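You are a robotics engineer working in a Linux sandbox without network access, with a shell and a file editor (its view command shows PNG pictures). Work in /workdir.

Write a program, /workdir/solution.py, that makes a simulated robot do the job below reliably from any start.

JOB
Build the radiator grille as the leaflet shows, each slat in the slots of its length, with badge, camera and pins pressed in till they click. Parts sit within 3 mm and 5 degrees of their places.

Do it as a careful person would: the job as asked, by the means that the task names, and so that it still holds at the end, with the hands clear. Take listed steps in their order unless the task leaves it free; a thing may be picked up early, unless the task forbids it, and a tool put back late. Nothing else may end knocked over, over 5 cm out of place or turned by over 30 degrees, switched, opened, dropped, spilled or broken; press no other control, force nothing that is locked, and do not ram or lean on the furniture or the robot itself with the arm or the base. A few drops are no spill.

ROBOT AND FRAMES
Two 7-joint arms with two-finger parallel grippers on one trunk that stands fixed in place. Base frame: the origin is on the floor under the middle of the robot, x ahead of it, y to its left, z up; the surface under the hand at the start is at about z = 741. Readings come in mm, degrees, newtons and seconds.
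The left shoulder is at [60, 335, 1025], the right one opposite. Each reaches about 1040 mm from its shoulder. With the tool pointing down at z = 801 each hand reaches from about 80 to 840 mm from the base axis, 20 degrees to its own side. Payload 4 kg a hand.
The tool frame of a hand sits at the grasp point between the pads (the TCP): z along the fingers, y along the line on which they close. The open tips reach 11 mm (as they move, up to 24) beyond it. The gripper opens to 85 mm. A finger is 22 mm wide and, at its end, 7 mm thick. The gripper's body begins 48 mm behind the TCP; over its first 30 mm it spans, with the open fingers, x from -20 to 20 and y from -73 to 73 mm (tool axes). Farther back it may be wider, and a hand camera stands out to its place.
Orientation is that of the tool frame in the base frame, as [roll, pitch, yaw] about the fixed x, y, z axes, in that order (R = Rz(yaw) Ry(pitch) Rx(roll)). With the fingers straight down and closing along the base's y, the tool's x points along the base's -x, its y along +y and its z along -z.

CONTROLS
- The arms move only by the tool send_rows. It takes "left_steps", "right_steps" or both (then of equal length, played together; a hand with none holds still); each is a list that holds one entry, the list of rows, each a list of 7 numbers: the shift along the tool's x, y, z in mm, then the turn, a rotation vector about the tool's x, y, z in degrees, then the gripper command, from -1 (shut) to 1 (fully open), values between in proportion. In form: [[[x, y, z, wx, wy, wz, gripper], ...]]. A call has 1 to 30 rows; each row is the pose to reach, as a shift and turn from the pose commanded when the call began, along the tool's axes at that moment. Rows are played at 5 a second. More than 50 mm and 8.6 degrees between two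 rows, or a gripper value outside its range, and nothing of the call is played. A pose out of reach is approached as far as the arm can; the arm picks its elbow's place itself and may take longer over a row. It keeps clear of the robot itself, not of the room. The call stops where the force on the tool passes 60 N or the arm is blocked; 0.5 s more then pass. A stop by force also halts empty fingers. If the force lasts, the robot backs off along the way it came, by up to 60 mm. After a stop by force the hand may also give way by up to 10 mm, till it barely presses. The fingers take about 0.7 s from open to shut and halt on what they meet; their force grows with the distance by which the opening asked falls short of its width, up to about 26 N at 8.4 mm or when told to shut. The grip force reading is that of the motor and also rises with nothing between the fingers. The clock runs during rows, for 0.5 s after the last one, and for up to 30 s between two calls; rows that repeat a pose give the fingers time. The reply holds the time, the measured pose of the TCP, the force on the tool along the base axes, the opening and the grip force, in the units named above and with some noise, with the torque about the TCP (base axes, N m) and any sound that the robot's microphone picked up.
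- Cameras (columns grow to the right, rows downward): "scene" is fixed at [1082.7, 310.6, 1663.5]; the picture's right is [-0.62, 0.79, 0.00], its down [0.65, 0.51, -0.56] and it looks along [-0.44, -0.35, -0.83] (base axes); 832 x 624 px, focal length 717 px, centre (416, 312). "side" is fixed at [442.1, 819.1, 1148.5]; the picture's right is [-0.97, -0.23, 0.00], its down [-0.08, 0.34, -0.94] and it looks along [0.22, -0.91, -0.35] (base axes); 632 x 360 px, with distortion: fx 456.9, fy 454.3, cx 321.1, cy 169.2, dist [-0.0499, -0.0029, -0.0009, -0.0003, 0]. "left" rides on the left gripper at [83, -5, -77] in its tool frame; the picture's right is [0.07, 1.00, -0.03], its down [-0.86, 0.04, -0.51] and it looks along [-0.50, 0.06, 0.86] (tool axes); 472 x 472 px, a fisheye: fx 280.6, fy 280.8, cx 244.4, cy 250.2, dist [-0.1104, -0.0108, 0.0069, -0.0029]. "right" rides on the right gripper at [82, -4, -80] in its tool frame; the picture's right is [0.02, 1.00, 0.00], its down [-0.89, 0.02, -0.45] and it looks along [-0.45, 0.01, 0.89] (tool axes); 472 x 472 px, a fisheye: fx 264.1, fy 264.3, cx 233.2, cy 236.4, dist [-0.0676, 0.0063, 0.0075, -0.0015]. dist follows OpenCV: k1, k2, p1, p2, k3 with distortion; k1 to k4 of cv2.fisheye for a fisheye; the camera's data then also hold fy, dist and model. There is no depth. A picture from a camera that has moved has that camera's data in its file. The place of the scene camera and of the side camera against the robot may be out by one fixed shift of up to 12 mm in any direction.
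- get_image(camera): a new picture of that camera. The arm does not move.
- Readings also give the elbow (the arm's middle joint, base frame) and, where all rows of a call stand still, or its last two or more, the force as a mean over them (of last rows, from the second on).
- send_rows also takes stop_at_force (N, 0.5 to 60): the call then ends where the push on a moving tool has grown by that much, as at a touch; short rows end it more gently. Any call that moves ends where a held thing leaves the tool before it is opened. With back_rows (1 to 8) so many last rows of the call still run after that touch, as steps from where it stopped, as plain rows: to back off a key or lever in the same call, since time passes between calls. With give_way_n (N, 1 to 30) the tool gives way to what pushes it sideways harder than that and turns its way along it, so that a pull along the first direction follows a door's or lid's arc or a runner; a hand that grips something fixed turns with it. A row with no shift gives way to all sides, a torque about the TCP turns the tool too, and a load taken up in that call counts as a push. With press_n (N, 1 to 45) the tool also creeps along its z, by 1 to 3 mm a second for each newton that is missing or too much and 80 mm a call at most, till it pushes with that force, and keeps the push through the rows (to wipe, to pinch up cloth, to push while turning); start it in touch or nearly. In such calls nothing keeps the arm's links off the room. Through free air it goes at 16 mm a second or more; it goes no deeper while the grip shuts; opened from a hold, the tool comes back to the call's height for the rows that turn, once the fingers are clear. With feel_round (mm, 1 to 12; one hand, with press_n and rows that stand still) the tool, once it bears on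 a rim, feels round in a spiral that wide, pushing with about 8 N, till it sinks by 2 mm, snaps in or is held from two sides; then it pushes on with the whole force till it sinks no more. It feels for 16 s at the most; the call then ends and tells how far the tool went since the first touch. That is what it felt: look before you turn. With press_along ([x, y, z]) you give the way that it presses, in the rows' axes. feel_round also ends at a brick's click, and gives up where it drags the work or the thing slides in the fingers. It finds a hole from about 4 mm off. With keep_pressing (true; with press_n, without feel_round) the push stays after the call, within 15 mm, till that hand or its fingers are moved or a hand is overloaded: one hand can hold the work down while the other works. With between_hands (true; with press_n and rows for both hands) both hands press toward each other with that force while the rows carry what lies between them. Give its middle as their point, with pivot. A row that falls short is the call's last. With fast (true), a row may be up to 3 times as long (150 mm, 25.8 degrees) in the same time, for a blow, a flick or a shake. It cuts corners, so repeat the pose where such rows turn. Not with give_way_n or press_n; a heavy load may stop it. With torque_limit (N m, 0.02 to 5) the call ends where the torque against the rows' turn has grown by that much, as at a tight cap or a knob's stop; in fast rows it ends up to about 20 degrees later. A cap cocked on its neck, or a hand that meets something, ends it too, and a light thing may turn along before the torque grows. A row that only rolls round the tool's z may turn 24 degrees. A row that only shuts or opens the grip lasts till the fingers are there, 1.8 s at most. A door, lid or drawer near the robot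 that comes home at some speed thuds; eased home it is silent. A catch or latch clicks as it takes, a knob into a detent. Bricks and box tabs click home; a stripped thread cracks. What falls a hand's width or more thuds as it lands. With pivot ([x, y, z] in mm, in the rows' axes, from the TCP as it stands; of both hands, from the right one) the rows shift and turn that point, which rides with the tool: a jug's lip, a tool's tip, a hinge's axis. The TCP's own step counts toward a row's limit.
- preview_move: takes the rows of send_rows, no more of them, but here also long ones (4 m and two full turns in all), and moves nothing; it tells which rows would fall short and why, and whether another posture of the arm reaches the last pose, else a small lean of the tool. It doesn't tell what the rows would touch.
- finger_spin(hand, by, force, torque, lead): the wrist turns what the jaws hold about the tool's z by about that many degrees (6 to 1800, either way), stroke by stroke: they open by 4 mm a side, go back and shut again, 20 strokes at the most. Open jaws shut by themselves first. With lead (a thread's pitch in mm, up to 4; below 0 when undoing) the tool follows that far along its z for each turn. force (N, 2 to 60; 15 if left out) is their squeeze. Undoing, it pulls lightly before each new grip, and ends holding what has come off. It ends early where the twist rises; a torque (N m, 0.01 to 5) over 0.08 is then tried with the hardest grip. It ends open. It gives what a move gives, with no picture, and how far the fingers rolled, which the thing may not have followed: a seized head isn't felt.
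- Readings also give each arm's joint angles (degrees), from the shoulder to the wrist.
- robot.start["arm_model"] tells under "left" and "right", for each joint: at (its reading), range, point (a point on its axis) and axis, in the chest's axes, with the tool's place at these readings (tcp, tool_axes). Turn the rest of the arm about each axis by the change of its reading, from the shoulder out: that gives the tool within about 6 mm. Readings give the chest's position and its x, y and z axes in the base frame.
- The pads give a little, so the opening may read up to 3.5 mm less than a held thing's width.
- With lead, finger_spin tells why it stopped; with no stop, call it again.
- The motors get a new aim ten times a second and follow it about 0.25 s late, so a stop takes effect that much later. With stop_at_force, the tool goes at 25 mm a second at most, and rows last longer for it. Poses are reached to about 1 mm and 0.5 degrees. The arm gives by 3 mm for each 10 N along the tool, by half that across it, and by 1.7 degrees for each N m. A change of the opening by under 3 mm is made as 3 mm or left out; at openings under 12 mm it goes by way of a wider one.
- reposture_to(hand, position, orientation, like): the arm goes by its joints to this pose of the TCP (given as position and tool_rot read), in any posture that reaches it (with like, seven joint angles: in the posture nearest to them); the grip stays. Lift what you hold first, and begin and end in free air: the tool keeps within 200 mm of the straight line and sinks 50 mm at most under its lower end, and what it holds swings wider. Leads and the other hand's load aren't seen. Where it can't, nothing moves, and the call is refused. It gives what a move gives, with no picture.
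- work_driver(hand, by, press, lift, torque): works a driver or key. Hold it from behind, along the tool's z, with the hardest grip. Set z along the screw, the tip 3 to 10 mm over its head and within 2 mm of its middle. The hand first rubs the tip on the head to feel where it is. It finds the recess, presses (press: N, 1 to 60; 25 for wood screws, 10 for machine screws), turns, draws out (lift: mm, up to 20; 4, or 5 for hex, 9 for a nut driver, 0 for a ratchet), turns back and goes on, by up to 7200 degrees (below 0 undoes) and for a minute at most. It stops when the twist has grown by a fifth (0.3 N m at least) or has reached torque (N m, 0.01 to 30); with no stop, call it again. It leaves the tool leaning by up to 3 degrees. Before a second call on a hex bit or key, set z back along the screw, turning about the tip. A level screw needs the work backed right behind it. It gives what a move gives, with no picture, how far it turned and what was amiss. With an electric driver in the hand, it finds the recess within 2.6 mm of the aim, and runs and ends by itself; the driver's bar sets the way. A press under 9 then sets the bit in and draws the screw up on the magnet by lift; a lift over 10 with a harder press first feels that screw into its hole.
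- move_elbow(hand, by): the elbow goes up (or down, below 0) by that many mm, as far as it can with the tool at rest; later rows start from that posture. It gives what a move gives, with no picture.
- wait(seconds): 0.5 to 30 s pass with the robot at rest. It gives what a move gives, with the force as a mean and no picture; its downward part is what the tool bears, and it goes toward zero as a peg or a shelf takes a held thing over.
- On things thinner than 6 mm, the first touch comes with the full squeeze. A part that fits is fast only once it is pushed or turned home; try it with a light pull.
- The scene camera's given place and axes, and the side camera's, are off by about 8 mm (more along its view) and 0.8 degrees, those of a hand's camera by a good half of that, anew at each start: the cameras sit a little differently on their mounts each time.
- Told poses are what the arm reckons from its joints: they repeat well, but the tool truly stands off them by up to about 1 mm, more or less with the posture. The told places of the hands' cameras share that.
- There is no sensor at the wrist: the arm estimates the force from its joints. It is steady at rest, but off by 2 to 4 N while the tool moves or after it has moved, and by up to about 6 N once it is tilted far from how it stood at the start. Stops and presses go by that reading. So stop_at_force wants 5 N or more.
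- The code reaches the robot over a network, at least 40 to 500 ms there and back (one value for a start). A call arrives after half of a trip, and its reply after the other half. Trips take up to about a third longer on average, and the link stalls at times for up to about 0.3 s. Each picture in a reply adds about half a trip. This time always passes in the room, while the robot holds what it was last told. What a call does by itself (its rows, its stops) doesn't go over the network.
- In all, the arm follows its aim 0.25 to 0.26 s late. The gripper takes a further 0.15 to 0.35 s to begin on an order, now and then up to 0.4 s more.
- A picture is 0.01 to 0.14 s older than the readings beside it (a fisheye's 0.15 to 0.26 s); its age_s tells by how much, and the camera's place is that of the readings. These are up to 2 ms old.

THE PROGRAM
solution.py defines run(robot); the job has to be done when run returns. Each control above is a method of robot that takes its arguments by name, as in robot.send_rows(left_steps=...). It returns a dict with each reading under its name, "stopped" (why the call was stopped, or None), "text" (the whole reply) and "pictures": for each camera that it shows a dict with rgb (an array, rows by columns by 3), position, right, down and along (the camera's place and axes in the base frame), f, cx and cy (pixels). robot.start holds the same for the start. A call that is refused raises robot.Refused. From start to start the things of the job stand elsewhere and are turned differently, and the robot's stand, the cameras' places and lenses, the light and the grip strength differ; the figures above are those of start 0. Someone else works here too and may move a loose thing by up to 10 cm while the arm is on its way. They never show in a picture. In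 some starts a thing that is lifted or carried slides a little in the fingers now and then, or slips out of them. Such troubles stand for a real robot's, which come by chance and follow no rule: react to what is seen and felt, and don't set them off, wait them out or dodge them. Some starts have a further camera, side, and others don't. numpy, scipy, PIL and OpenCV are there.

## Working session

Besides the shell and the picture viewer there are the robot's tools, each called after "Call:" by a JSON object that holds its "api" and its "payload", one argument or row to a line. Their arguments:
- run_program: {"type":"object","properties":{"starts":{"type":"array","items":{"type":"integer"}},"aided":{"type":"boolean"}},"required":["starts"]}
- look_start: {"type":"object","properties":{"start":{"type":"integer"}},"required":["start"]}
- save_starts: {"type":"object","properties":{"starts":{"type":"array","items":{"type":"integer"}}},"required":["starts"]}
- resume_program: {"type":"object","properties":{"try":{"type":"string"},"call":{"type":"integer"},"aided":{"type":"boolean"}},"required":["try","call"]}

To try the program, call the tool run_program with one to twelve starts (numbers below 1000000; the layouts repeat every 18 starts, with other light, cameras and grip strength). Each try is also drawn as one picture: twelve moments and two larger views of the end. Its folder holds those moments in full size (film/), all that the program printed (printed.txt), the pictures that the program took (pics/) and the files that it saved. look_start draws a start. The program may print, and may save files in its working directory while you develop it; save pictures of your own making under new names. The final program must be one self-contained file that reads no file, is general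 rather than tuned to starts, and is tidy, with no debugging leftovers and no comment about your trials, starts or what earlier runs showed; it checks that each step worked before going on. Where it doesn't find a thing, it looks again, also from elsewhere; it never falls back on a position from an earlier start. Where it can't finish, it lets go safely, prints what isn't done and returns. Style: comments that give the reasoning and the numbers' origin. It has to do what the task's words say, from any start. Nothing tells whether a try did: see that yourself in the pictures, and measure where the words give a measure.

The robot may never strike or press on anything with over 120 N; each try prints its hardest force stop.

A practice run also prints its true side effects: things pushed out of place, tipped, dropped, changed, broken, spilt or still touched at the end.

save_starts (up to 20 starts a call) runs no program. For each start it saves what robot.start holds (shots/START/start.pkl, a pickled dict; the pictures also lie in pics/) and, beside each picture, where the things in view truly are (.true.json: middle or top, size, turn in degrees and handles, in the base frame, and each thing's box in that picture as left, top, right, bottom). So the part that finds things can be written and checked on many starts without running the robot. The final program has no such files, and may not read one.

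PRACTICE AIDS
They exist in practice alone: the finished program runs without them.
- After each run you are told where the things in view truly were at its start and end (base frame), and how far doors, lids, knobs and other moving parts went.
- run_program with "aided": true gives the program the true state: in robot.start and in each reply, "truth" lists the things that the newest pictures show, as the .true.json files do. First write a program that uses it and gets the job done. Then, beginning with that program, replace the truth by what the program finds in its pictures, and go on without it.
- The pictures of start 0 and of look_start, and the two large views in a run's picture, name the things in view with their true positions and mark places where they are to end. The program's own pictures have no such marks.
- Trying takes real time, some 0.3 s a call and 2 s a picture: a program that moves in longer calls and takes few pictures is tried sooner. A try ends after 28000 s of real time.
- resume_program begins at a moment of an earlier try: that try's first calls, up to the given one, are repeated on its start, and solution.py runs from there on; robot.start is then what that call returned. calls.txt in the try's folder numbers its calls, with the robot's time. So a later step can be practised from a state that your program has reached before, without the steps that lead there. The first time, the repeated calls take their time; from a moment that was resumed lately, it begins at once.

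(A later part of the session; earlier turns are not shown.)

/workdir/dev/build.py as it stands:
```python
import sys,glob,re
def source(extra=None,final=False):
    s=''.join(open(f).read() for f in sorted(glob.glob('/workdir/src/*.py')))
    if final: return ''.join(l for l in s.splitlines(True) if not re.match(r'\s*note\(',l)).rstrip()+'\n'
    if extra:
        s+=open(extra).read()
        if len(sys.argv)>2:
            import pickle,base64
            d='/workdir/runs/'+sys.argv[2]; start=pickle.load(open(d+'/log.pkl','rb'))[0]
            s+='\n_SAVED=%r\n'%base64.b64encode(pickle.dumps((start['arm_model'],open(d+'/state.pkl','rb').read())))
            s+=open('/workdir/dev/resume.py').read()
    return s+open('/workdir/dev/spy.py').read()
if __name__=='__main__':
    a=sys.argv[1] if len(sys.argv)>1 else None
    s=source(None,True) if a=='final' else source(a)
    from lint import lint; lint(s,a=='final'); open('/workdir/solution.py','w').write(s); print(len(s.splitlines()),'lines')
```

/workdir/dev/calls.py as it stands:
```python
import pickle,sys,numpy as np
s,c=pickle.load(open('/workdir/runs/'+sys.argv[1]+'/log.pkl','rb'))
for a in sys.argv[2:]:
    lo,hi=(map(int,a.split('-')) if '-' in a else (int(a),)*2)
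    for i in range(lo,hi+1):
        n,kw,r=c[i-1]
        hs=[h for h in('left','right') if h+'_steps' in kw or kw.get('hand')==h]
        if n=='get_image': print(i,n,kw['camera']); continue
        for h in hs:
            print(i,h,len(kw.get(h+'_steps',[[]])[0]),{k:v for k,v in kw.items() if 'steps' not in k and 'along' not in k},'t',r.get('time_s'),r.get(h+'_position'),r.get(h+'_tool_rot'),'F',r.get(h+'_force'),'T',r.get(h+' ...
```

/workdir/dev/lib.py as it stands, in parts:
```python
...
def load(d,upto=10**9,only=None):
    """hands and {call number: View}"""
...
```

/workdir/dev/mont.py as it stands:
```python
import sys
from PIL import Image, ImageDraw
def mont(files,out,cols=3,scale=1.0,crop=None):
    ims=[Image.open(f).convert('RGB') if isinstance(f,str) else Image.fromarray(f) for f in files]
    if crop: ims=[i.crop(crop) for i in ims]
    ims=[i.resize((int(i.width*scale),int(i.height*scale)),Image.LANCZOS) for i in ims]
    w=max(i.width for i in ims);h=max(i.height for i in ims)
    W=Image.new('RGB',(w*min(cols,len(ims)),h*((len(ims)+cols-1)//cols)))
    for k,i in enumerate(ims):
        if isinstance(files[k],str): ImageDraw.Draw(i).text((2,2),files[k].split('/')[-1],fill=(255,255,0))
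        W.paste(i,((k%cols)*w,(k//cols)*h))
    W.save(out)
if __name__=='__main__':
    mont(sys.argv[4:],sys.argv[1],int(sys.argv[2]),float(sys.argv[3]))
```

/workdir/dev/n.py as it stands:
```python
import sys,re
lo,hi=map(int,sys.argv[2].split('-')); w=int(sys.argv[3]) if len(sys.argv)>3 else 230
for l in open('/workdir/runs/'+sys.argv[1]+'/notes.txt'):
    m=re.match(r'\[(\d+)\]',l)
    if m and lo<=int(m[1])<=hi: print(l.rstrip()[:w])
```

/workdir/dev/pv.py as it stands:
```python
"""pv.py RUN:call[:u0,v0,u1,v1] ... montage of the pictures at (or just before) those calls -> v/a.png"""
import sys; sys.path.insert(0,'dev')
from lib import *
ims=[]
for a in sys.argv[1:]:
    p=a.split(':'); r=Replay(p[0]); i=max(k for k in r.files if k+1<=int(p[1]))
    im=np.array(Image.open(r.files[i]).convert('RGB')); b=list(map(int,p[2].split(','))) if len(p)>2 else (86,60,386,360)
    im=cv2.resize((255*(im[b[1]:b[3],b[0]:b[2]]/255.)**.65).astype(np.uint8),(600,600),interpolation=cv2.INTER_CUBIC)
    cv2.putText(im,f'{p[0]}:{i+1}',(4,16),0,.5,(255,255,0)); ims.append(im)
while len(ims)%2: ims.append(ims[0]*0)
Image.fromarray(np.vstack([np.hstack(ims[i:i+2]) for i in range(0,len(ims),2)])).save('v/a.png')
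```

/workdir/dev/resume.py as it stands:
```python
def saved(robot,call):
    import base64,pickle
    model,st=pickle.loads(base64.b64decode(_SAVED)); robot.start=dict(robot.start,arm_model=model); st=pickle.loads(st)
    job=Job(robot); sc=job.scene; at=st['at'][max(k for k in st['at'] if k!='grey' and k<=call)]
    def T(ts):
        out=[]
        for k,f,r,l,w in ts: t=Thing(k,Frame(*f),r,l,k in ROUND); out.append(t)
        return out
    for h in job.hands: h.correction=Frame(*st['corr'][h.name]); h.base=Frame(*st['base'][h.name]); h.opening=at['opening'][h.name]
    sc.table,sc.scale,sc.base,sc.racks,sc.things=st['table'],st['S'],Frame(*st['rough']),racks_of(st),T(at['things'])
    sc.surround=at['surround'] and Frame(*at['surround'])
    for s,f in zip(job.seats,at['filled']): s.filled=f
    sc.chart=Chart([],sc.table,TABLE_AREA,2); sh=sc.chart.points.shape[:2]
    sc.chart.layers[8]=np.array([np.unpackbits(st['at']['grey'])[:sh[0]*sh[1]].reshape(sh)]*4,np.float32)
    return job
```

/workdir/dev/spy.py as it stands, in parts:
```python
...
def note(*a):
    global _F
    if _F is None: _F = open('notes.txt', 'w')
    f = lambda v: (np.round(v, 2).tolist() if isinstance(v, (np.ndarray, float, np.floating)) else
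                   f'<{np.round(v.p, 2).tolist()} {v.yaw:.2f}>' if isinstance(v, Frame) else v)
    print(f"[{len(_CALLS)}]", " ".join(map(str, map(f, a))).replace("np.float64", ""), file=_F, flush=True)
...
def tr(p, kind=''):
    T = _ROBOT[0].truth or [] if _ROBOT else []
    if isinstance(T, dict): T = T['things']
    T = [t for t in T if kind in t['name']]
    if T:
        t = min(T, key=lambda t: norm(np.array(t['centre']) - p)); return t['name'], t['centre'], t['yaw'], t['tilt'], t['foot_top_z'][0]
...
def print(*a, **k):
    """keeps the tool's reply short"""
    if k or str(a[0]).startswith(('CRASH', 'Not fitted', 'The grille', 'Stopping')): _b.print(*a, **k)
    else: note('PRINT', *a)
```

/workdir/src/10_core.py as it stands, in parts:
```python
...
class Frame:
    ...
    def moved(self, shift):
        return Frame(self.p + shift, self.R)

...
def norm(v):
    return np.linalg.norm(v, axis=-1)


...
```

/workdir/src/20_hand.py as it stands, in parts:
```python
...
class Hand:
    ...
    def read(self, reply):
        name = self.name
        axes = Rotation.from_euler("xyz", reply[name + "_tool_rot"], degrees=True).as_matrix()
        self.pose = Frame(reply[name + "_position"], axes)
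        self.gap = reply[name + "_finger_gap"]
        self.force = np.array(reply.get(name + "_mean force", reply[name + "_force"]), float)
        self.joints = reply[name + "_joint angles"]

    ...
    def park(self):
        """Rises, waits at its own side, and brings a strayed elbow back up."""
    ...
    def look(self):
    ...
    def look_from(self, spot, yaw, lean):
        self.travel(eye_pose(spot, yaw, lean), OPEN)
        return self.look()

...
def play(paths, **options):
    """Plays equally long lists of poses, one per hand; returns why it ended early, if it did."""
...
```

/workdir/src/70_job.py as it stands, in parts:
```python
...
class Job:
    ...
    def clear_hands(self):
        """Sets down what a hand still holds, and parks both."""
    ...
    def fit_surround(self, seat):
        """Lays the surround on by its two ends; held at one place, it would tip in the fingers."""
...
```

```bash
cd /workdir && python dev/calls.py 033_start233 456-470 | cut -c1-260; python dev/n.py 033_start233 456-470 260; python dev/n.py 033_start233 508-520 260
```

```text
456 get_image left
457 right 13 {} t 994.9 [465.1, -238.7, 829.5] [-179.9, -15.4, -4.3] F [0.5, -0.2, 1.0] T [0.03, 0.21, 0.15] gap 85.2 
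458 get_image right
459 left 6 {} t 996.8 [557.1, 102.5, 810.2] [-180.0, -14.8, -4.7] F [-1.1, -1.6, 0.9] T [0.37, -0.17, -0.07] gap 32.4 
460 right 6 {} t 998.7 [527.8, -271.5, 811.7] [-179.9, -14.8, -4.3] F [-0.2, 0.0, 0.9] T [0.05, 0.14, -0.03] gap 32.0 
461 left 9 {'stop_at_force': 10.0} t 1001.1 [557.6, 102.2, 775.2] [-179.9, -14.8, -4.7] F [-0.3, 0.6, 1.7] T [0.02, 0.1, 0.08] gap 32.4 
462 right 9 {'stop_at_force': 10.0} t 1003.6 [527.9, -271.9, 776.1] [179.8, -15.2, -4.7] F [-0.5, -1.3, 1.6] T [0.17, 0.18, -0.09] gap 32.0 
463 left 3 {} t 1005.4 [557.6, 101.5, 775.2] [179.7, -15.3, -4.7] F [-0.6, -1.9, 1.5] T [0.17, 0.04, -0.1] gap 20.4 
463 right 3 {} t 1005.4 [527.8, -272.4, 776.2] [179.7, -15.1, -4.7] F [-0.2, -3.4, 1.8] T [-0.12, 0.21, -0.11] gap 20.4 
464 left 3 {} t 1006.6 [557.0, 101.5, 775.6] [179.7, -16.3, -4.3] F [17.3, -3.7, 0.8] T [-0.14, -0.29, -0.04] gap 20.4 
464 right 3 {} t 1006.6 [527.1, -272.4, 776.2] [179.9, -16.4, -4.8] F [15.2, -4.1, 0.8] T [-0.04, -0.1, -0.08] gap 20.4 
465 left 7 {} t 1007.8 [546.8, 102.4, 803.1] [-179.9, -15.1, -4.5] F [-1.1, 0.1, 0.4] T [0.12, -0.07, -0.08] gap 0.0 stopped in row 3 (right hand): the held 
465 right 7 {} t 1007.8 [516.8, -271.0, 804.3] [179.8, -15.2, -4.6] F [-1.2, -0.3, -0.2] T [0.04, -0.07, -0.05] gap 0.0 stopped in row 3 (right hand): the held 
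466 left 3 {} t 1009.5 [547.0, 102.3, 802.9] [-179.9, -15.0, -4.5] F [-1.2, -0.1, 0.4] T [0.12, -0.11, -0.06] gap 26.0 
466 right 3 {} t 1009.5 [516.9, -271.1, 804.1] [179.8, -15.2, -4.6] F [-0.9, -0.4, -0.3] T [0.04, -0.05, -0.05] gap 26.0 
467 left 6 {} t 1011.3 [547.0, 102.3, 842.9] [-179.9, -15.0, -4.5] F [-0.1, 0.6, 0.0] T [0.01, -0.07, -0.11] gap 26.0 
468 right 6 {} t 1013.1 [517.2, -271.3, 844.2] [179.9, -15.2, -4.7] F [-1.2, -0.5, 0.9] T [0.06, -0.05, -0.11] gap 26.0 
469 left 16 {} t 1016.8 [439.8, 499.9, 960.4] [179.9, -15.1, -0.3] F [-0.7, -1.2, 0.9] T [0.1, 0.01, 0.0] gap 26.0 
470 right 12 {} t 1019.8 [440.3, -499.4, 960.0] [179.8, -14.8, 0.0] F [0.6, 0.2, 2.6] T [0.0, 0.15, -0.05] gap 26.0 
[456] SUR <[520.71, -82.86, 747.66] -4.58> 0.78 None
[458] SUR <[521.08, -84.27, 747.66] -4.67> 0.77 None
[463] DRAW [-11.61, 0.61, 0.0]
[465]   reply stopped in row 3 (right hand): the held thing left the tool
[468] PRINT surround: it slipped out of the fingers; trying again.
[508] SUR <[520.98, -84.85, 746.41] -4.45> 0.81 None
[513] DRAW [-11.39, 0.6, 0.0]
[515]   reply stopped in row 4 (left hand): the held thing left the tool
[518] PRINT surround: it slipped out of the fingers; trying again.
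```

```bash
cd /workdir && python dev/pv.py 033_start233:456 033_start233:458; ls runs/033_start233 runs/033_start233/film; grep -h DRAW runs/0{25,26,32,33}_*/notes.txt | head -30; grep -l DRAW runs/0{25,26,32,33}_*/notes.txt; grep "SUR\|DRAW\|LAID\|surround" runs/02[45]_start35/notes.txt | cut -c1-170 | head -20
```

```text
runs/033_start233:
calls.txt
film
film.png
log.pkl
notes.txt
pics
printed.txt
solution.py
state.pkl

runs/033_start233/film:
00_0s.png
01_41s.png
02_93s.png
03_186s.png
04_274s.png
05_428s.png
06_591s.png
07_909s.png
08_1070s.png
09_1252s.png
10_1545s.png
11_1754s.png
[202] DRAW [-7.7, -2.96, 0.0]
[584] DRAW [-6.11, 2.35, 0.0]
[821] DRAW [-23.72, -2.49, 0.0]
[214] DRAW [-14.64, -5.62, 0.0]
[292] DRAW [-2.11, -4.15, 0.0]
[250] DRAW [-6.1, 0.64, 0.0]
[249] DRAW [-2.33, -4.58, 0.0]
[501] DRAW [-12.61, 0.0, 0.0]
[463] DRAW [-11.61, 0.61, 0.0]
[513] DRAW [-11.39, 0.6, 0.0]
[565] DRAW [-11.42, 0.6, 0.0]
[615] DRAW [-11.68, 0.61, 0.0]
[667] DRAW [-11.16, 0.59, 0.0]
[717] DRAW [-11.37, 0.6, 0.0]
[769] DRAW [-11.34, 0.59, 0.0]
[819] DRAW [-11.12, 0.58, 0.0]
[871] DRAW [-11.1, 0.58, 0.0]
runs/025_start30/notes.txt
runs/025_start41/notes.txt
runs/025_start44/notes.txt
runs/026_start102/notes.txt
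runs/026_start105/notes.txt
runs/026_start109/notes.txt
runs/033_start231/notes.txt
runs/033_start233/notes.txt
runs/024_start35/notes.txt:[116] surround [(0.85)] <[520.92, -82.57, 748.22] -4.45>
runs/024_start35/notes.txt:[317] SUR <[521.54, -84.3, 748.22] -4.34> 0.78 ('grille surround', [522.0, -84.0, 753.0], -94.0, 0, 747.0)
runs/024_start35/notes.txt:[319] SUR <[520.7, -82.6, 748.22] -4.37> 0.77 ('grille surround', [522.0, -84.0, 753.0], -94.0, 0, 747.0)
runs/024_start35/notes.txt:[330] PRINT surround: the hands didn't get there (stopped in row 6 (right hand): the force on the tool passed its limit at 68 N (the readings a
runs/024_start35/notes.txt:[359] surround [(0.87), (0.87), (0.25)] <[520.92, -82.82, 748.03] -4.62>
runs/024_start35/notes.txt:[361] SUR <[521.95, -83.68, 748.01] -4.33> 0.78 ('grille surround', [522.0, -84.0, 753.0], -94.0, 0, 747.0)
runs/024_start35/notes.txt:[363] SUR <[520.73, -83.06, 748.03] -4.38> 0.77 ('grille surround', [522.0, -84.0, 753.0], -94.0, 0, 747.0)
runs/024_start35/notes.txt:[374] PRINT surround: the hands didn't get there (stopped in row 6 (right hand): the force on the tool passed its limit at 68 N (the readings a
runs/024_start35/notes.txt:[403] surround [(0.88), (0.87), (0.42)] <[520.69, -82.77, 748.12] -4.59>
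runs/024_start35/notes.txt:[405] SUR <[521.57, -82.91, 748.11] -4.47> 0.78 ('grille surround', [522.0, -84.0, 753.0], -94.0, 0, 747.0)
runs/024_start35/notes.txt:[407] SUR <[520.48, -83.61, 748.12] -4.38> 0.84 ('grille surround', [522.0, -84.0, 753.0], -94.0, 0, 747.0)
runs/024_start35/notes.txt:[418] PRINT surround: the hands didn't get there (stopped in row 6 (right hand): the force on the tool passed its limit at 68 N (the readings a
runs/024_start35/notes.txt:[447] surround [(0.86), (0.86), (0.46)] <[520.4, -82.5, 748.03] -4.53>
runs/024_start35/notes.txt:[449] SUR <[521.38, -84.21, 748.02] -4.32> 0.73 ('grille surround', [522.0, -84.0, 753.0], -94.0, 0, 747.0)
runs/024_start35/notes.txt:[451] SUR <[520.29, -82.8, 748.03] -4.34> 0.76 ('grille surround', [522.0, -84.0, 753.0], -94.0, 0, 747.0)
runs/024_start35/notes.txt:[462] PRINT surround: the hands didn't get there (stopped in row 6 (right hand): the force on the tool passed its limit at 68 N (the readings a
runs/024_start35/notes.txt:[491] surround [(0.87), (0.86), (0.26)] <[520.75, -82.85, 748.04] -4.62>
runs/024_start35/notes.txt:[493] SUR <[521.36, -82.94, 748.03] -4.51> 0.79 ('grille surround', [522.0, -84.0, 753.0], -94.0, 0, 747.0)
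runs/024_start35/notes.txt:[495] SUR <[520.15, -82.99, 748.04] -4.45> 0.77 ('grille surround', [522.0, -84.0, 753.0], -94.0, 0, 747.0)
runs/024_start35/notes.txt:[506] PRINT surround: the hands didn't get there (stopped in row 6 (right hand): the force on the tool passed its limit at 66 N (the readings a
```

View /workdir/v/a.png

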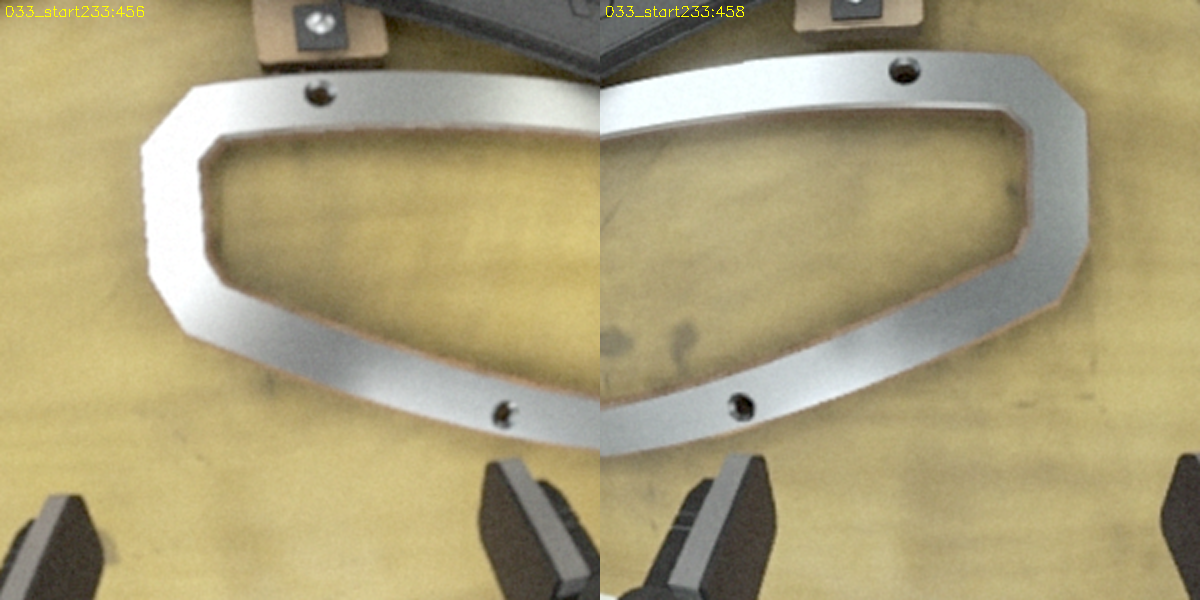

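```bash
cd /workdir; grep CHECKPOINT runs/033_start233/notes.txt | tail -1; cat > dev/x1.py <<'E'

def run(robot):
    job = saved(robot, CALL); sc = job.scene; S = sc.scale
    job.clear_hands()
    nose = sc.base([-119 * S, 0, 0]); nose[2] = sc.table + 12
    for h in job.hands:
        h.look_from(nose + [-130, 0, 125], 0, 30)
        h.look_from(nose + [-20, 120 * h.side, 150], -75 * h.side, 30)
        h.park()
CALL = 452
E
grep -n "CHECKPOINT 11" runs/033_start233/notes.txt; ls shots/17/pics; python - <<'E'
import json,glob
for f in glob.glob('/workdir/shots/17/pics/*scene.true.json'):
    for t in json.load(open(f))['things']:
        if 'slat' not in t['name']: print(t)
E
```

```text
[452] CHECKPOINT 11
147:[452] CHECKPOINT 11
000_left.json
000_left.png
000_left.true.json
000_right.json
000_right.png
000_right.true.json
000_scene.json
000_scene.png
000_scene.true.json
000_side.json
000_side.png
000_side.true.json
{'name': 'centre bar', 'centre': [509.0, 339.0, 757.0], 'size': [45.0, 111.0, 20.0], 'yaw': -119.0, 'tilt': 0, 'foot_top_z': [747.0, 768.0], 'box': [269, 236, 301, 255]}
{'name': 'grille surround', 'centre': [522.0, -84.0, 753.0], 'size': [395.0, 141.0, 12.0], 'yaw': -94.0, 'tilt': 0, 'foot_top_z': [747.0, 759.0], 'box': [317, 293, 409, 424]}
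{'name': 'ring badge', 'centre': [709.0, 231.0, 764.0], 'size': [40.0, 40.0, 20.0], 'yaw': -94.0, 'tilt': 0, 'foot_top_z': [753.0, 774.0], 'box': [376, 241, 393, 254]}
{'name': 'front camera', 'centre': [705.0, 171.0, 766.0], 'size': [18.0, 18.0, 24.0], 'yaw': -94.0, 'tilt': 0, 'foot_top_z': [753.0, 778.0], 'box': [388, 258, 396, 266]}
{'name': 'push pin', 'centre': [673.0, -336.0, 769.0], 'size': [13.0, 13.0, 30.0], 'yaw': -94.0, 'tilt': 0, 'foot_top_z': [753.0, 784.0], 'box': [465, 407, 472, 415]}
{'name': 'push pin', 'centre': [671.0, -371.0, 769.0], 'size': [13.0, 13.0, 30.0], 'yaw': -94.0, 'tilt': 0, 'foot_top_z': [753.0, 784.0], 'box': [472, 420, 479, 428]}
```

```bash
cd /workdir && python - <<'E'
s=open('dev/x1.py').read()
s=s.replace("nose + [-130, 0, 125], 0, 30","nose + [-190, 30 * h.side, 150], -10 * h.side, 62").replace("nose + [-20, 120 * h.side, 150], -75 * h.side, 30","nose + [-45, 150 * h.side, 150], -75 * h.side, 60")
open('dev/x1.py','w').write(s)
E
python dev/build.py dev/x1.py 033_start233
```

```text
2040 lines
```

Call:
{"api": "resume_program", "payload": {
  "try": "033_start233",
  "call": 452,
  "aided": true
}}

```text
start 233: the program ran to its end; ended at 1014 s after 9 calls; force stops 0; side effects: none; picture: runs/034_start233/film.png
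truly, at the start (base frame, mm): longest slat middle [808.0, 235.0, 760.0], turned -76.0 degrees; longest slat middle [473.0, -371.0, 760.0], turned -100.0 degrees; long slat middle [512.0, 213.0, 760.0], turned -84.0 degrees; long slat middle [561.0, 133.0, 760.0], turned -90.0 degrees; medium slat middle [741.0, -476.0, 760.0], turned -82.0 degrees; medium slat middle [570.0, -494.0, 760.0], turned -130.0 degrees; short slat middle [625.0, 186.0, 760.0], turned -83.0 degrees; short slat middle [559.0, -348.0, 760.0], turned -77.0 degrees; shortest slat middle [735.0, 336.0, 760.0], turned -94.0 degrees; shortest slat middle [590.0, -371.0, 760.0], turned -85.0 degrees; centre bar middle [509.0, 339.0, 757.0], turned -119.0 degrees; grille surround middle [522.0, -84.0, 753.0], turned -94.0 degrees; ring badge middle [709.0, 231.0, 764.0], turned -94.0 degrees; front camera middle [706.0, 171.0, 766.0], turned -94.0 degrees; push pin middle [673.0, -336.0, 769.0], turned -94.0 degrees; push pin middle [671.0, -371.0, 769.0], turned -94.0 degrees
truly, at the end (base frame, mm): longest slat middle [663.0, -132.0, 776.0], turned -94.0 degrees; longest slat middle [669.0, -44.0, 776.0], turned -94.0 degrees; long slat middle [665.0, -160.0, 776.0], turned -93.0 degrees; long slat middle [674.0, -17.0, 776.0], turned -94.0 degrees; medium slat middle [667.0, -187.0, 776.0], turned -94.0 degrees; medium slat middle [681.0, 10.0, 776.0], turned -94.0 degrees; short slat middle [687.0, 38.0, 776.0], turned -94.0 degrees; short slat middle [671.0, -215.0, 776.0], turned 86.0 degrees; shortest slat middle [676.0, -242.0, 776.0], turned -94.0 degrees; shortest slat middle [695.0, 65.0, 776.0], turned 86.0 degrees; centre bar middle [662.0, -87.0, 774.0], turned -94.0 degrees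; grille surround middle [522.0, -84.0, 753.0], turned -94.0 degrees; ring badge middle [709.0, 231.0, 764.0], turned -94.0 degrees; front camera middle [706.0, 171.0, 766.0], turned -94.0 degrees; push pin middle [673.0, -336.0, 769.0], turned -94.0 degrees; push pin middle [671.0, -371.0, 769.0], turned -94.0 degrees
CRASH k.py", line 54, in _answer
Refused: row 5 steps farther than a row can; nothing moved
```

```bash
cd /workdir && d=$(ls -d runs/034*); python dev/mont.py v/a.png 2 1.5 $(ls -v $d/pics/*.png | tail -4); cat $d/notes.txt | cut -c1-200
```

```text
[9] REFUSED send_rows row 5 steps farther than a row can; nothing moved
[9] Traceback (most recent call last):
  File "solution.py", line 2030, in run
    try: _run(_ROBOT[0])
         ~~~~^^^^^^^^^^^
  File "solution.py", line 1952, in run
    h.look_from(nose + [-190, 30 * h.side, 150], -10 * h.side, 62)
    ~~~~~~~~~~~^^^^^^^^^^^^^^^^^^^^^^^^^^^^^^^^^^^^^^^^^^^^^^^^^^^
  File "solution.py", line 290, in look_from
    self.travel(eye_pose(spot, yaw, lean), OPEN)
    ~~~~~~~~~~~^^^^^^^^^^^^^^^^^^^^^^^^^^^^^^^^^
  File "solution.py", line 223, in travel
    self.move(*way, goal.at_height(height), goal, opening=opening, step=step)
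    ~~~~~~~~~^^^^^^^^^^^^^^^^^^^^^^^^^^^^^^^^^^^^^^^^^^^^^^^^^^^^^^^^^^^^^^^^
  File "solution.py", line 208, in move
    trouble = play({self: self.path(goals, step) + [self.within_reach(goals[-1])] * 2})
  File "solution.py", line 313, in play
    reply = robot.send_rows(**steps, **options)
  File "solution.py", line 1990, in call
    try: r = getattr(s._r, name)(**kw)
             ~~~~~~~~~~~~~~~~~~~^^^^^^
           ~~~~~~~~~~~~^^
Refused: row 5 steps farther than a row can; nothing moved

[9] cpu 0.11
```

View /workdir/v/a.png

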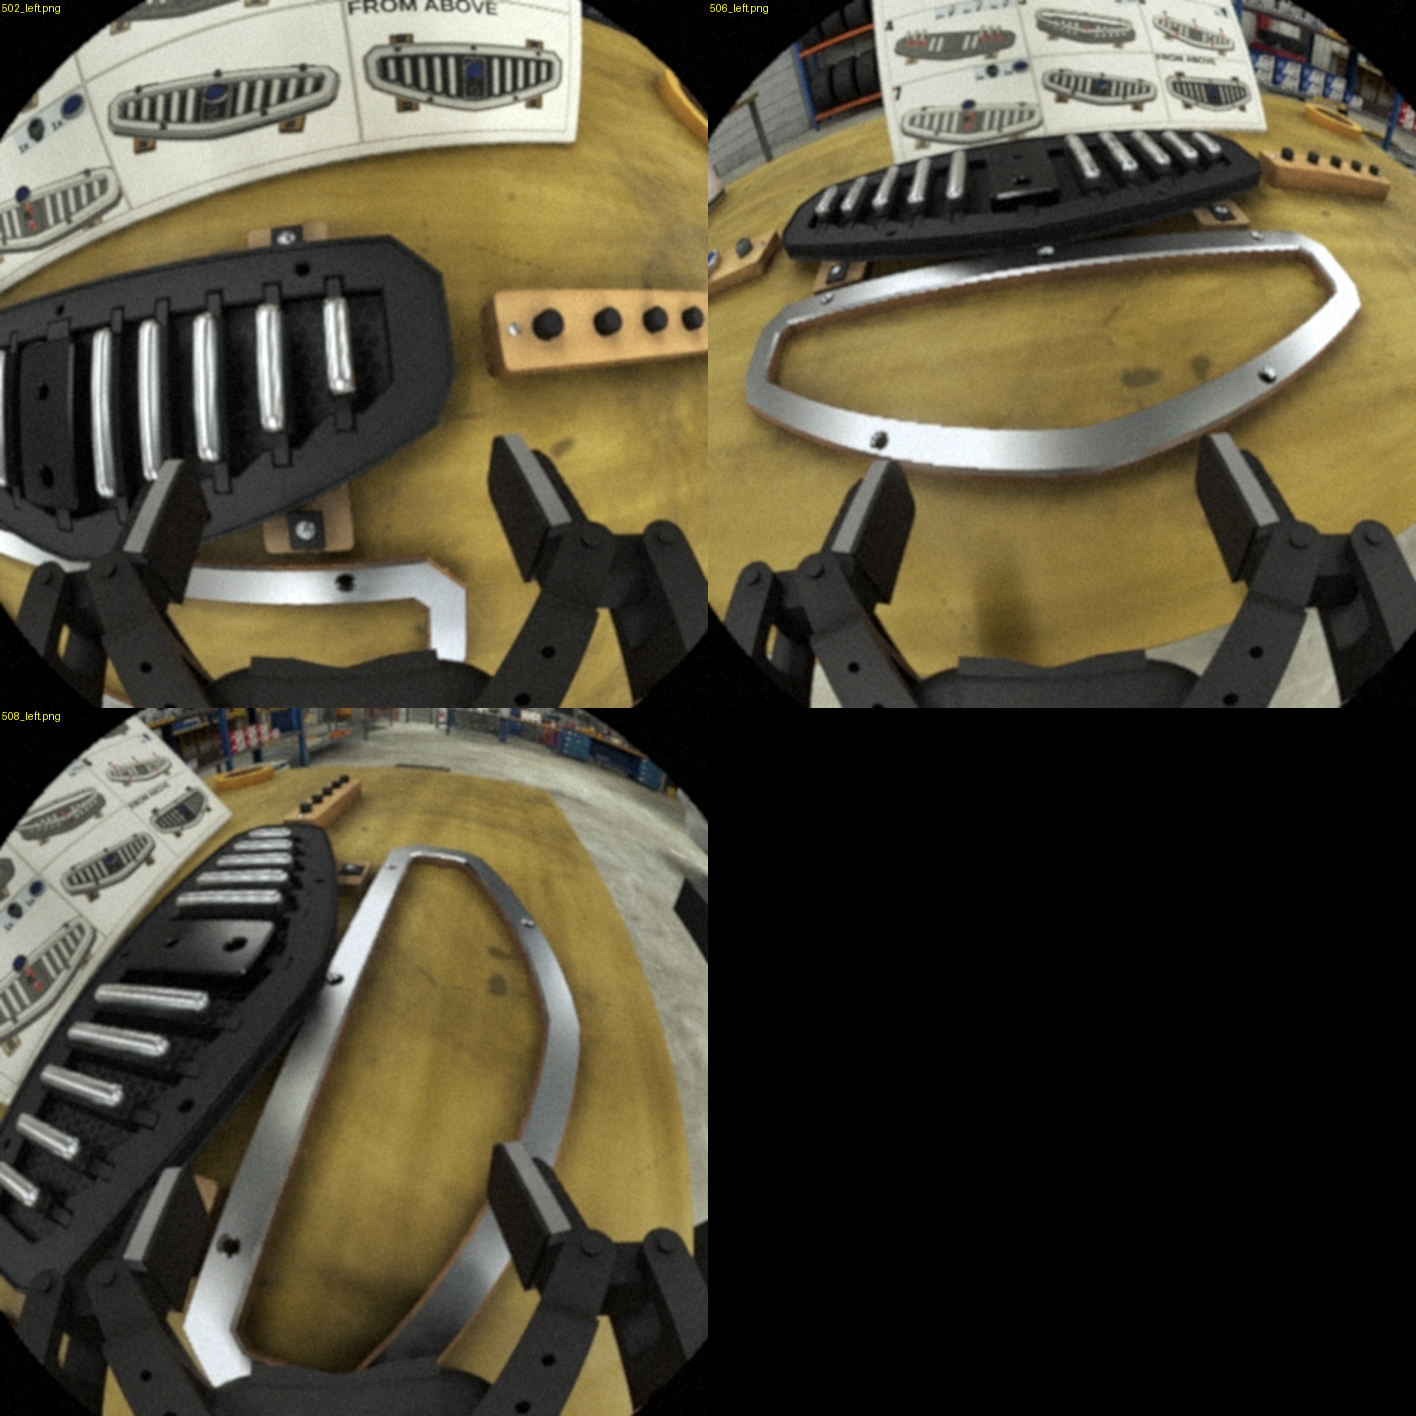

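```bash
cd /workdir && cat > dev/x1.py <<'E'

def run(robot):
    job = saved(robot, CALL); sc = job.scene; S = sc.scale
    job.clear_hands()
    def dc(hands, outline):
        a = {h: h.aim for h in hands}
        for k in range(1, 13):
            g = {h: a[h].moved(-3 * k * sc.base.R[:, 0]) for h in hands}
            t = play({h: [g[h]] * 3 for h in hands})
            note(k, t, [((h.pose.p - a[h].p).round(1).tolist(), h.force.tolist(), h.gap) for h in hands])
            if t: break
            for h in hands: h.aim = g[h]
            if all(norm(h.pose.p - a[h].p) > 14 for h in hands): break
        hands[0].look(); note(tr(sc.base.p, 'surround'))
        raise KeyboardInterrupt
    job.draw_clear = dc
    try: job.fit_surround(job.seats[11])
    except KeyboardInterrupt: pass
CALL = 452
E
python dev/build.py dev/x1.py 033_start233
```

```text
2049 lines
```

Call:
{"api": "resume_program", "payload": {
  "try": "033_start233",
  "call": 452,
  "aided": true
}}

```text
start 233: the program ran to its end; ended at 1024 s after 25 calls; force stops 1, the hardest at 60 N; side effects: none; picture: runs/035_start233/film.png
truly, at the start (base frame, mm): longest slat middle [808.0, 235.0, 760.0], turned -76.0 degrees; longest slat middle [473.0, -371.0, 760.0], turned -100.0 degrees; long slat middle [512.0, 213.0, 760.0], turned -84.0 degrees; long slat middle [561.0, 133.0, 760.0], turned -90.0 degrees; medium slat middle [741.0, -476.0, 760.0], turned -82.0 degrees; medium slat middle [570.0, -494.0, 760.0], turned -130.0 degrees; short slat middle [625.0, 186.0, 760.0], turned -83.0 degrees; short slat middle [559.0, -348.0, 760.0], turned -77.0 degrees; shortest slat middle [735.0, 336.0, 760.0], turned -94.0 degrees; shortest slat middle [590.0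, -371.0, 760.0], turned -85.0 degrees; centre bar middle [509.0, 339.0, 757.0], turned -119.0 degrees; grille surround middle [522.0, -84.0, 753.0], turned -94.0 degrees; ring badge middle [709.0, 231.0, 764.0], turned -94.0 degrees; front camera middle [706.0, 171.0, 766.0], turned -94.0 degrees; push pin middle [673.0, -336.0, 769.0], turned -94.0 degrees; push pin middle [671.0, -371.0, 769.0], turned -94.0 degrees
truly, at the end (base frame, mm): longest slat middle [663.0, -132.0, 776.0], turned -94.0 degrees; longest slat middle [669.0, -44.0, 776.0], turned -94.0 degrees; long slat middle [665.0, -160.0, 776.0], turned -93.0 degrees; long slat middle [674.0, -17.0, 776.0], turned -94.0 degrees; medium slat middle [667.0, -187.0, 776.0], turned -94.0 degrees; medium slat middle [681.0, 10.0, 776.0], turned -94.0 degrees; short slat middle [687.0, 38.0, 776.0], turned -94.0 degrees; short slat middle [671.0, -215.0, 776.0], turned 86.0 degrees; shortest slat middle [676.0, -242.0, 776.0], turned -94.0 degrees; shortest slat middle [695.0, 65.0, 776.0], turned 86.0 degrees; centre bar middle [662.0, -87.0, 774.0], turned -94.0 degrees; grille surround middle [511.0, -82.0, 753.0], turned -93.0 degrees; ring badge middle [709.0, 231.0, 764.0], turned -94.0 degrees; front camera middle [706.0, 171.0, 766.0], turned -94.0 degrees; push pin middle [673.0, -336.0, 769.0], turned -94.0 degrees; push pin middle [671.0, -371.0, 769.0], turned -94.0 degrees
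CRASH  line 326, in play
    raise Dropped("it slipped out of the fingers")
<run_path>.Dropped: it slipped out of the fingers
```

```bash
cd /workdir && cat runs/035*/notes.txt | cut -c1-220
```

```text
[4] SUR <[521.01, -82.87, 747.66] -4.56> 0.79 ('grille surround', [522.0, -84.0, 753.0], -94.0, 0, 747.0)
[6] SUR <[521.45, -84.37, 747.66] -4.67> 0.74 ('grille surround', [522.0, -84.0, 753.0], -94.0, 0, 747.0)
[12] 1 None [([0.1, -0.1, 0.2], [5.29, -2.23, 0.3], 20.4), ([-0.2, -0.2, -0.1], [4.45, -2.67, 1.33], 20.4)]
[13] 2 None [([-0.0, -0.1, 0.2], [8.3, -2.56, 0.31], 20.4), ([-0.3, -0.2, 0.0], [7.47, -2.74, 1.31], 20.4)]
[14] 3 None [([-0.4, -0.1, 0.2], [13.33, -3.26, 0.38], 20.4), ([-0.6, -0.2, 0.0], [12.34, -3.49, 1.31], 20.4)]
[15] 4 None [([-0.7, -0.1, 0.3], [17.13, -2.55, -0.21], 20.4), ([-0.8, -0.1, 0.2], [17.23, -2.83, 0.07], 20.4)]
[16] 5 None [([-2.8, 0.1, 1.2], [20.06, -3.61, 0.7], 20.8), ([-1.8, -0.1, 0.3], [19.48, -2.92, -0.41], 20.4)]
[17] 6 None [([-3.4, 0.3, 1.3], [22.56, -4.04, 0.04], 20.8), ([-2.7, -0.1, 1.0], [21.81, -2.99, -1.14], 20.8)]
[18] 7 None [([-4.4, 0.3, 1.8], [25.63, -4.15, -1.2], 21.2), ([-3.7, 0.1, 1.6], [25.22, -3.08, -0.83], 21.2)]
[19] 8 None [([-6.1, 0.1, 3.1], [27.67, -4.62, -7.49], 21.6), ([-5.9, 0.5, 2.5], [25.72, -3.35, -4.85], 22.0)]
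[20] 9 None [([-7.9, -0.1, 3.9], [28.56, -4.38, -6.2], 22.4), ([-6.6, 0.7, 3.2], [27.92, -3.54, -5.31], 22.4)]
[21]   reply stopped in row 3 (left hand): the force on the tool passed its limit at 60 N (the readings are from after the stop) 
[22]   reply stopped in row 5 (right hand): touch 
[25] Traceback (most recent call last):
  File "solution.py", line 2039, in run
    try: _run(_ROBOT[0])
         ~~~~^^^^^^^^^^^
  File "solution.py", line 1962, in run
    try: job.fit_surround(job.seats[11])
         ~~~~~~~~~~~~~~~~^^^^^^^^^^^^^^^
  File "solution.py", line 1754, in fit_surround
    self.draw_clear(self.hands, scene.outline(lies, SURROUND_OUTER))
    ~~~~~~~~~~~~~~~^^^^^^^^^^^^^^^^^^^^^^^^^^^^^^^^^^^^^^^^^^^^^^^^^
  File "solution.py", line 1954, in dc
    t = play({h: [g[h]] * 3 for h in hands})
  File "solution.py", line 326, in play
    raise Dropped("it slipped out of the fingers")
<run_path>.Dropped: it slipped out of the fingers

[25] cpu 0.17
```

```bash
cd /workdir; python dev/n.py 033_start228 440-580 190 | grep -v reply; for d in runs/02[34]_*; do echo -n "${d:5} "; grep "INSPECT\|HOLD" $d/notes.txt | grep "badge\|camera" | sed -E "s/.*\('(ring badge|front camera)', \[[^]]*\], ([-0-9.]+),.*/\2/" | tr '\n' ' '; python - "$d" <<'E'
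import pickle,sys
s,c=pickle.load(open(sys.argv[1]+'/log.pkl','rb'))
T=[r['truth'] for n,k,r in c if n=='get_image'][-2]
T=T['things'] if isinstance(T,dict) else T
print('end',[(t['yaw']) for t in T if t['name'] in('ring badge','front camera')])
E
done
```

```text
[440] CHECKPOINT 17
[442] SIGHT badge right 45 <[-1.53, 0.85, 0.0] -0.02> 0.82
[444] PRINT badge: it isn't where it was; trying again.
[479] stock [('badge', -34, 706.0, 268.0, 0.87), (None, 0, 709.0, 209.0, 0.0)]
[483] round [((0, 0), (0.86)), ((-34, 0), (0.41)), ((-90, 0), (0.36)), ((0, 180), (0.68))]
[483] INSPECT badge -> badge (0, 0) <[706.85, 268.22, 749.9] 1.19> 0.86 None
[485] SIGHT badge left 15 <[-0.67, 0.11, 0.0] 0.05> 0.72
[487] INSPECT badge -> badge (0, 0) <[707.3, 268.26, 749.9] 1.19> 0.92 None
[490] grip 39.2 39.03 [0.22, 0.33, 0.32]
[493] HOLD <[-0.29, 0.1, 0.04] 0.00> 0.79 <[-0.64, 0.07, -0.21] -0.00> 0 0.79 [571.18, -54.32, 793.68] None
[496] INSERT [-0.48, 0.08, -7.09]
[497] PUSHED [-0.88, 0.18, 3.5]
[502] PROBE x 1.08
[503] PRESS 28 [-0.25, -0.26, 0.49] [-0.3, 0.1, 0.9]
[507] PROBE x 0.08
[508] CHECKPOINT 18
[511] SIGHT camera right 45 <[-2.0, 0.54, -0.0] -0.04> 0.85
[513] PRINT camera: it isn't where it was; trying again.
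[552] stock [('camera', 0, 708.0, 209.0, 0.88)]
[554] SIGHT camera left 15 <[-0.87, 0.54, -0.0] -0.04> 0.57
[558] round [((0, 0), (0.85)), ((-70, 0), (0.28)), ((-90, 0), (0.32)), ((0, 180), (0.42))]
[558] INSPECT camera -> camera (0, 0) <[708.02, 208.76, 747.16] 1.19> 0.85 None
[558] PRINT camera: the part has been moved; trying again.
[561] SIGHT camera left 15 <[-0.84, 0.15, -0.0] -0.01> 0.58
[563] INSPECT camera -> camera (0, 0) <[707.88, 208.41, 747.16] 1.19> 0.9 None
[566] grip 17.6 17.25 [0.17, 0.05, 0.56]
[569] HOLD <[-0.04, 0.12, 0.01] -0.00> 0.64 <[-0.08, 0.04, 0.33] -0.00> 0 0.66 [570.15, -54.7, 794.25] None
[572] INSERT [-0.61, 0.14, -6.76]
[573] PUSHED [-1.51, 0.24, 0.42]
[578] PROBE x 0.66
[579] PRESS 28 [-0.37, -0.4, -0.12] [-1.1, 0.1, 2.2]
023_start15 -87.0 -88.0 -87.0 -87.0 end [-88.0, -87.0]
023_start16 end [-96.0, -96.0]
023_start2 -89.0 -89.0 -89.0 -89.0 end [-89.0, -89.0]
023_start3 -93.0 -93.0 -93.0 -93.0 end [-93.0, -93.0]
023_start4 -92.0 -92.0 -92.0 -92.0 end [-92.0, -92.0]
023_start5 -87.0 -87.0 -87.0 -87.0 end [-87.0, -87.0]
023_start7 -92.0 -91.0 -92.0 -92.0 end [-92.0, -91.0]
023_start8 -86.0 end [-86.0, -87.0]
024_start16 -96.0 -96.0 -96.0 -96.0 end [-96.0, -97.0]
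024_start18 -96.0 -96.0 -96.0 -96.0 end [-98.0, -96.0]
024_start19 -85.0 -85.0 -85.0 -85.0 end [-86.0, -86.0]
024_start24 -96.0 -96.0 -96.0 -97.0 end [-98.0, -98.0]
024_start27 -87.0 -87.0 -87.0 -87.0 end [-88.0, -87.0]
024_start28 -85.0 -85.0 -86.0 -85.0 -86.0 end [-87.0, -86.0]
024_start29 -92.0 -92.0 -92.0 -93.0 end [-93.0, -102.0]
024_start30 end [-89.0, -89.0]
024_start31 -87.0 -87.0 -87.0 -87.0 end [-87.0, -87.0]
024_start32 -89.0 -89.0 -89.0 -89.0 end [-92.0, -89.0]
024_start35 end [-94.0, -94.0]
024_start8 -86.0 -86.0 -86.0 -86.0 end [-86.0, -113.0]
```

```bash
cd /workdir && python dev/n.py 033_start231 446-860 170 | grep -v "reply\|SIGHT\|changes" | sed 's/[()]//g' | cut -c1-140
```

```text
[449] INSPECT badge -> badge 0, 0 <[698.51, 302.75, 749.25] 2.60> 0.9 None
[452] grip 42.0 42.09 [0.01, -0.41, 0.25]
[454] PRINT badge: it slipped out of the fingers.
[458] LOST badge None
[494] stock ['badge', 180, 536.0, -9.0, 0.96]
[498] round [0, 0, 0.09, -34, 0, 0.16, -90, 0, 0.28, 0, 180, 0.91]
[498] INSPECT badge -> badge 0, 180 <[535.47, -9.94, 745.13] 2.60> 0.91 None
[501] FETCH [0.03, 0.34, 0.13] 42.8
[501] DRAW [-12.61, 0.0, 0.0]
[511] round [0, 0, 0.07, -34, 0, 0.1, -90, 0, 0.26, 0, 180, 0.89]
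[511] INSPECT None -> badge 0, 180 <[530.13, -280.16, 744.87] 2.60> 0.89 None
[515] round [0, 0, 0.07, -34, 0, 0.08, -90, 0, 0.3, 0, 180, 0.89]
[515] INSPECT badge -> badge 0, 180 <[530.03, -280.28, 744.92] 2.60> 0.89 None
[518] grip 42.8 42.09 [0.45, -0.52, 0.2]
[527] round [0, 0, 0.19, -34, 0, 0.22, -90, 0, 0.34, 0, 180, 0.11]
[527] INSPECT None -> None 0, 0 <[523.88, -278.68, 743.44] -24.37> 0 None
[531] round [0, 0, 0.17, -34, 0, 0.21, -90, 0, 0.34, 0, 180, 0.15]
[531] INSPECT None -> None 0, 0 <[525.92, -279.7, 743.44] -18.05> 0 None
[534] FETCH [0.18, 0.7, 0.1] 21.2
[543] round [0, 0, 0.33, -34, 0, 0.83, -90, 0, 0.47, 0, 180, 0.33]
[543] INSPECT None -> badge -34, 0 <[529.47, -278.2, 745.59] 93.33> 0.83 None
[547] round [0, 0, 0.39, -34, 0, 0.89, -90, 0, 0.47, 0, 180, 0.3]
[547] INSPECT badge -> badge -34, 0 <[529.32, -278.05, 745.75] 93.35> 0.89 None
[550] FETCH [-0.42, -0.45, -0.07] 42.4
[559] round [0, 0, 0.33, -34, 0, 0.93, -90, 0, 0.43, 0, 180, 0.41]
[559] INSPECT None -> badge -34, 0 <[530.74, -279.95, 744.97] 43.27> 0.93 None
[563] round [0, 0, 0.34, -34, 0, 0.94, -90, 0, 0.45, 0, 180, 0.29]
[563] INSPECT badge -> badge -34, 0 <[530.71, -280.05, 744.94] 43.76> 0.94 None
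[566] FETCH [-0.11, 0.05, 0.13] 42.0
[575] round [0, 0, 0.34, -34, 0, 0.92, -90, 0, 0.57, 0, 180, 0.47]
[575] INSPECT None -> badge -34, 0 <[530.1, -279.13, 744.86] 1.13> 0.92 None
[579] round [0, 0, 0.33, -34, 0, 0.94, -90, 0, 0.54, 0, 180, 0.44]
[579] INSPECT badge -> badge -34, 0 <[529.89, -279.24, 744.65] 1.10> 0.94 None
[582] grip 42.4 42.09 [-0.11, 0.08, -0.5]
[591] round [0, 0, 0.72, -34, 0, 0.43, -90, 0, 0.48, 0, 180, 0.64]
[591] INSPECT None -> badge 0, 0 <[526.99, -286.44, 744.97] 2.60> 0.72 None
[595] INSPECT badge -> badge 0, 0 <[526.85, -286.41, 744.97] 2.60> 0.76 None
[598] grip 42.0 42.09 [0.68, 0.65, 0.04]
[600] PRINT badge: it slipped out of the fingers.
[604] LOST badge None
[641] stock ['badge', 180, 529.0, -110.0, 0.96]
[645] round [0, 0, 0.08, -34, 0, 0.11, -90, 0, 0.26, 0, 180, 0.9]
[645] INSPECT badge -> badge 0, 180 <[528.21, -111.17, 744.85] 2.60> 0.9 None
[648] grip 42.4 42.09 [0.67, -0.13, 0.3]
[657] round [0, 0, 0.17, -34, 0, 0.2, -90, 0, 0.35, 0, 180, 0.12]
[657] INSPECT None -> None 0, 0 <[527.23, -280.02, 743.44] -24.39> 0 None
[661] round [0, 0, 0.13, -34, 0, 0.25, -90, 0, 0.33, 0, 180, 0.17]
[661] INSPECT None -> None 0, 0 <[529.22, -280.78, 743.44] -17.78> 0 None
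[664] FETCH [0.28, 0.48, -0.27] 21.2
[673] round [0, 0, 0.04, -34, 0, 0.05, -90, 0, 0.28, 0, 180, 0.9]
[673] INSPECT None -> badge 0, 180 <[532.44, -259.41, 744.84] 2.60> 0.9 None
[677] round [0, 0, 0.09, -34, 0, 0.12, -90, 0, 0.28, 0, 180, 0.9]
[677] INSPECT badge -> badge 0, 180 <[532.37, -259.56, 744.85] 2.60> 0.9 None
[680] grip 42.4 42.09 [0.1, -0.04, -0.1]
[689] round [0, 0, 0.17, -34, 0, 0.24, -90, 0, 0.35, 0, 180, 0.11]
[689] INSPECT None -> None 0, 0 <[539.1, -284.86, 743.44] -14.64> 0 None
[693] round [0, 0, 0.17, -34, 0, 0.2, -90, 0, 0.35, 0, 180, 0.17]
[693] INSPECT None -> None 0, 0 <[536.35, -283.81, 743.44] -22.45> 0 None
[696] FETCH [-0.35, 0.41, -0.46] 21.2
[705] round [0, 0, 0.11, -34, 0, 0.1, -90, 0, 0.28, 0, 180, 0.89]
[705] INSPECT None -> badge 0, 180 <[530.54, -260.13, 744.77] 2.60> 0.89 None
[709] round [0, 0, 0.03, -34, 0, 0.09, -90, 0, 0.3, 0, 180, 0.89]
[709] INSPECT badge -> badge 0, 180 <[530.19, -260.02, 745.17] 2.60> 0.89 None
[712] grip 42.0 42.09 [-0.32, 0.02, 0.3]
[721] round [0, 0, 0.16, -34, 0, 0.2, -90, 0, 0.34, 0, 180, 0.17]
[721] INSPECT None -> None 0, 0 <[533.22, -282.93, 743.44] -21.08> 0 None
[725] round [0, 0, 0.16, -34, 0, 0.24, -90, 0, 0.3, 0, 180, 0.12]
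[725] INSPECT None -> None 0, 0 <[532.29, -282.41, 743.44] -21.09> 0 None
[728] FETCH [0.01, 0.21, -0.17] 21.2
[737] round [0, 0, 0.03, -34, 0, 0.1, -90, 0, 0.28, 0, 180, 0.88]
[737] INSPECT None -> badge 0, 180 <[527.27, -259.67, 745.33] 2.60> 0.88 None
[741] round [0, 0, 0.08, -34, 0, 0.14, -90, 0, 0.3, 0, 180, 0.9]
[741] INSPECT badge -> badge 0, 180 <[527.18, -259.75, 745.47] 2.60> 0.9 None
[744] grip 42.0 42.09 [0.29, -0.05, -0.0]
[753] round [0, 0, 0.19, -34, 0, 0.21, -90, 0, 0.37, 0, 180, 0.09]
[753] INSPECT None -> None 0, 0 <[528.87, -279.85, 743.44] -21.76> 0 None
[757] round [0, 0, 0.16, -34, 0, 0.22, -90, 0, 0.33, 0, 180, 0.16]
[757] INSPECT None -> None 0, 0 <[530.31, -280.34, 743.44] -18.92> 0 None
[760] FETCH [0.29, 0.34, -0.06] 21.2
[769] round [0, 0, 0.18, -34, 0, 0.19, -90, 0, 0.3, 0, 180, 0.14]
[769] INSPECT None -> None 0, 0 <[529.18, -291.07, 743.44] 1.68> 0 None
[773] round [0, 0, 0.17, -34, 0, 0.22, -90, 0, 0.39, 0, 180, 0.18]
[773] INSPECT None -> None 0, 0 <[529.17, -289.06, 743.44] -0.11> 0 None
[776] FETCH [0.53, 0.16, -0.42] 21.2
[778] PRINT badge: it slipped out of the fingers; trying again.
[816] stock ['badge', -34, 544.0, -275.0, 0.85]
[820] round [0, 0, 0.34, -34, 0, 0.9, -90, 0, 0.73, 0, 180, 0.43]
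[820] INSPECT badge -> badge -34, 0 <[542.88, -274.85, 745.05] 11.88> 0.9 None
[823] grip 42.8 42.09 [0.08, -0.33, -0.0]
[832] round [0, 0, 0.72, -34, 0, 0.44, -90, 0, 0.46, 0, 180, 0.61]
[832] INSPECT None -> badge 0, 0 <[526.83, -286.47, 745.23] 2.60> 0.72 None
[836] INSPECT badge -> badge 0, 0 <[527.19, -286.34, 745.23] 2.60> 0.74 None
[839] grip 42.8 42.09 [-0.16, -0.51, -0.22]
[842] HOLD <[-0.25, 0.38, 0.03] -0.00> 0.58 <[-0.77, 0.46, -0.32] 0.00> 0 0.66 [561.65, -26.43, 799.19] None
[845] INSERT [-0.28, -0.32, -6.7]
[846] PUSHED [-0.28, -0.72, 3.23]
[851] PROBE x 1.47
[852] PRESS 28 [-1.22, -0.05, 1.42] [0.3, 0.3, 1.8]
[856] PROBE x 1.27
[857] PRESS 40 [0.53, 0.2, 0.24] [-1.1, -0.5, 4.9]
```

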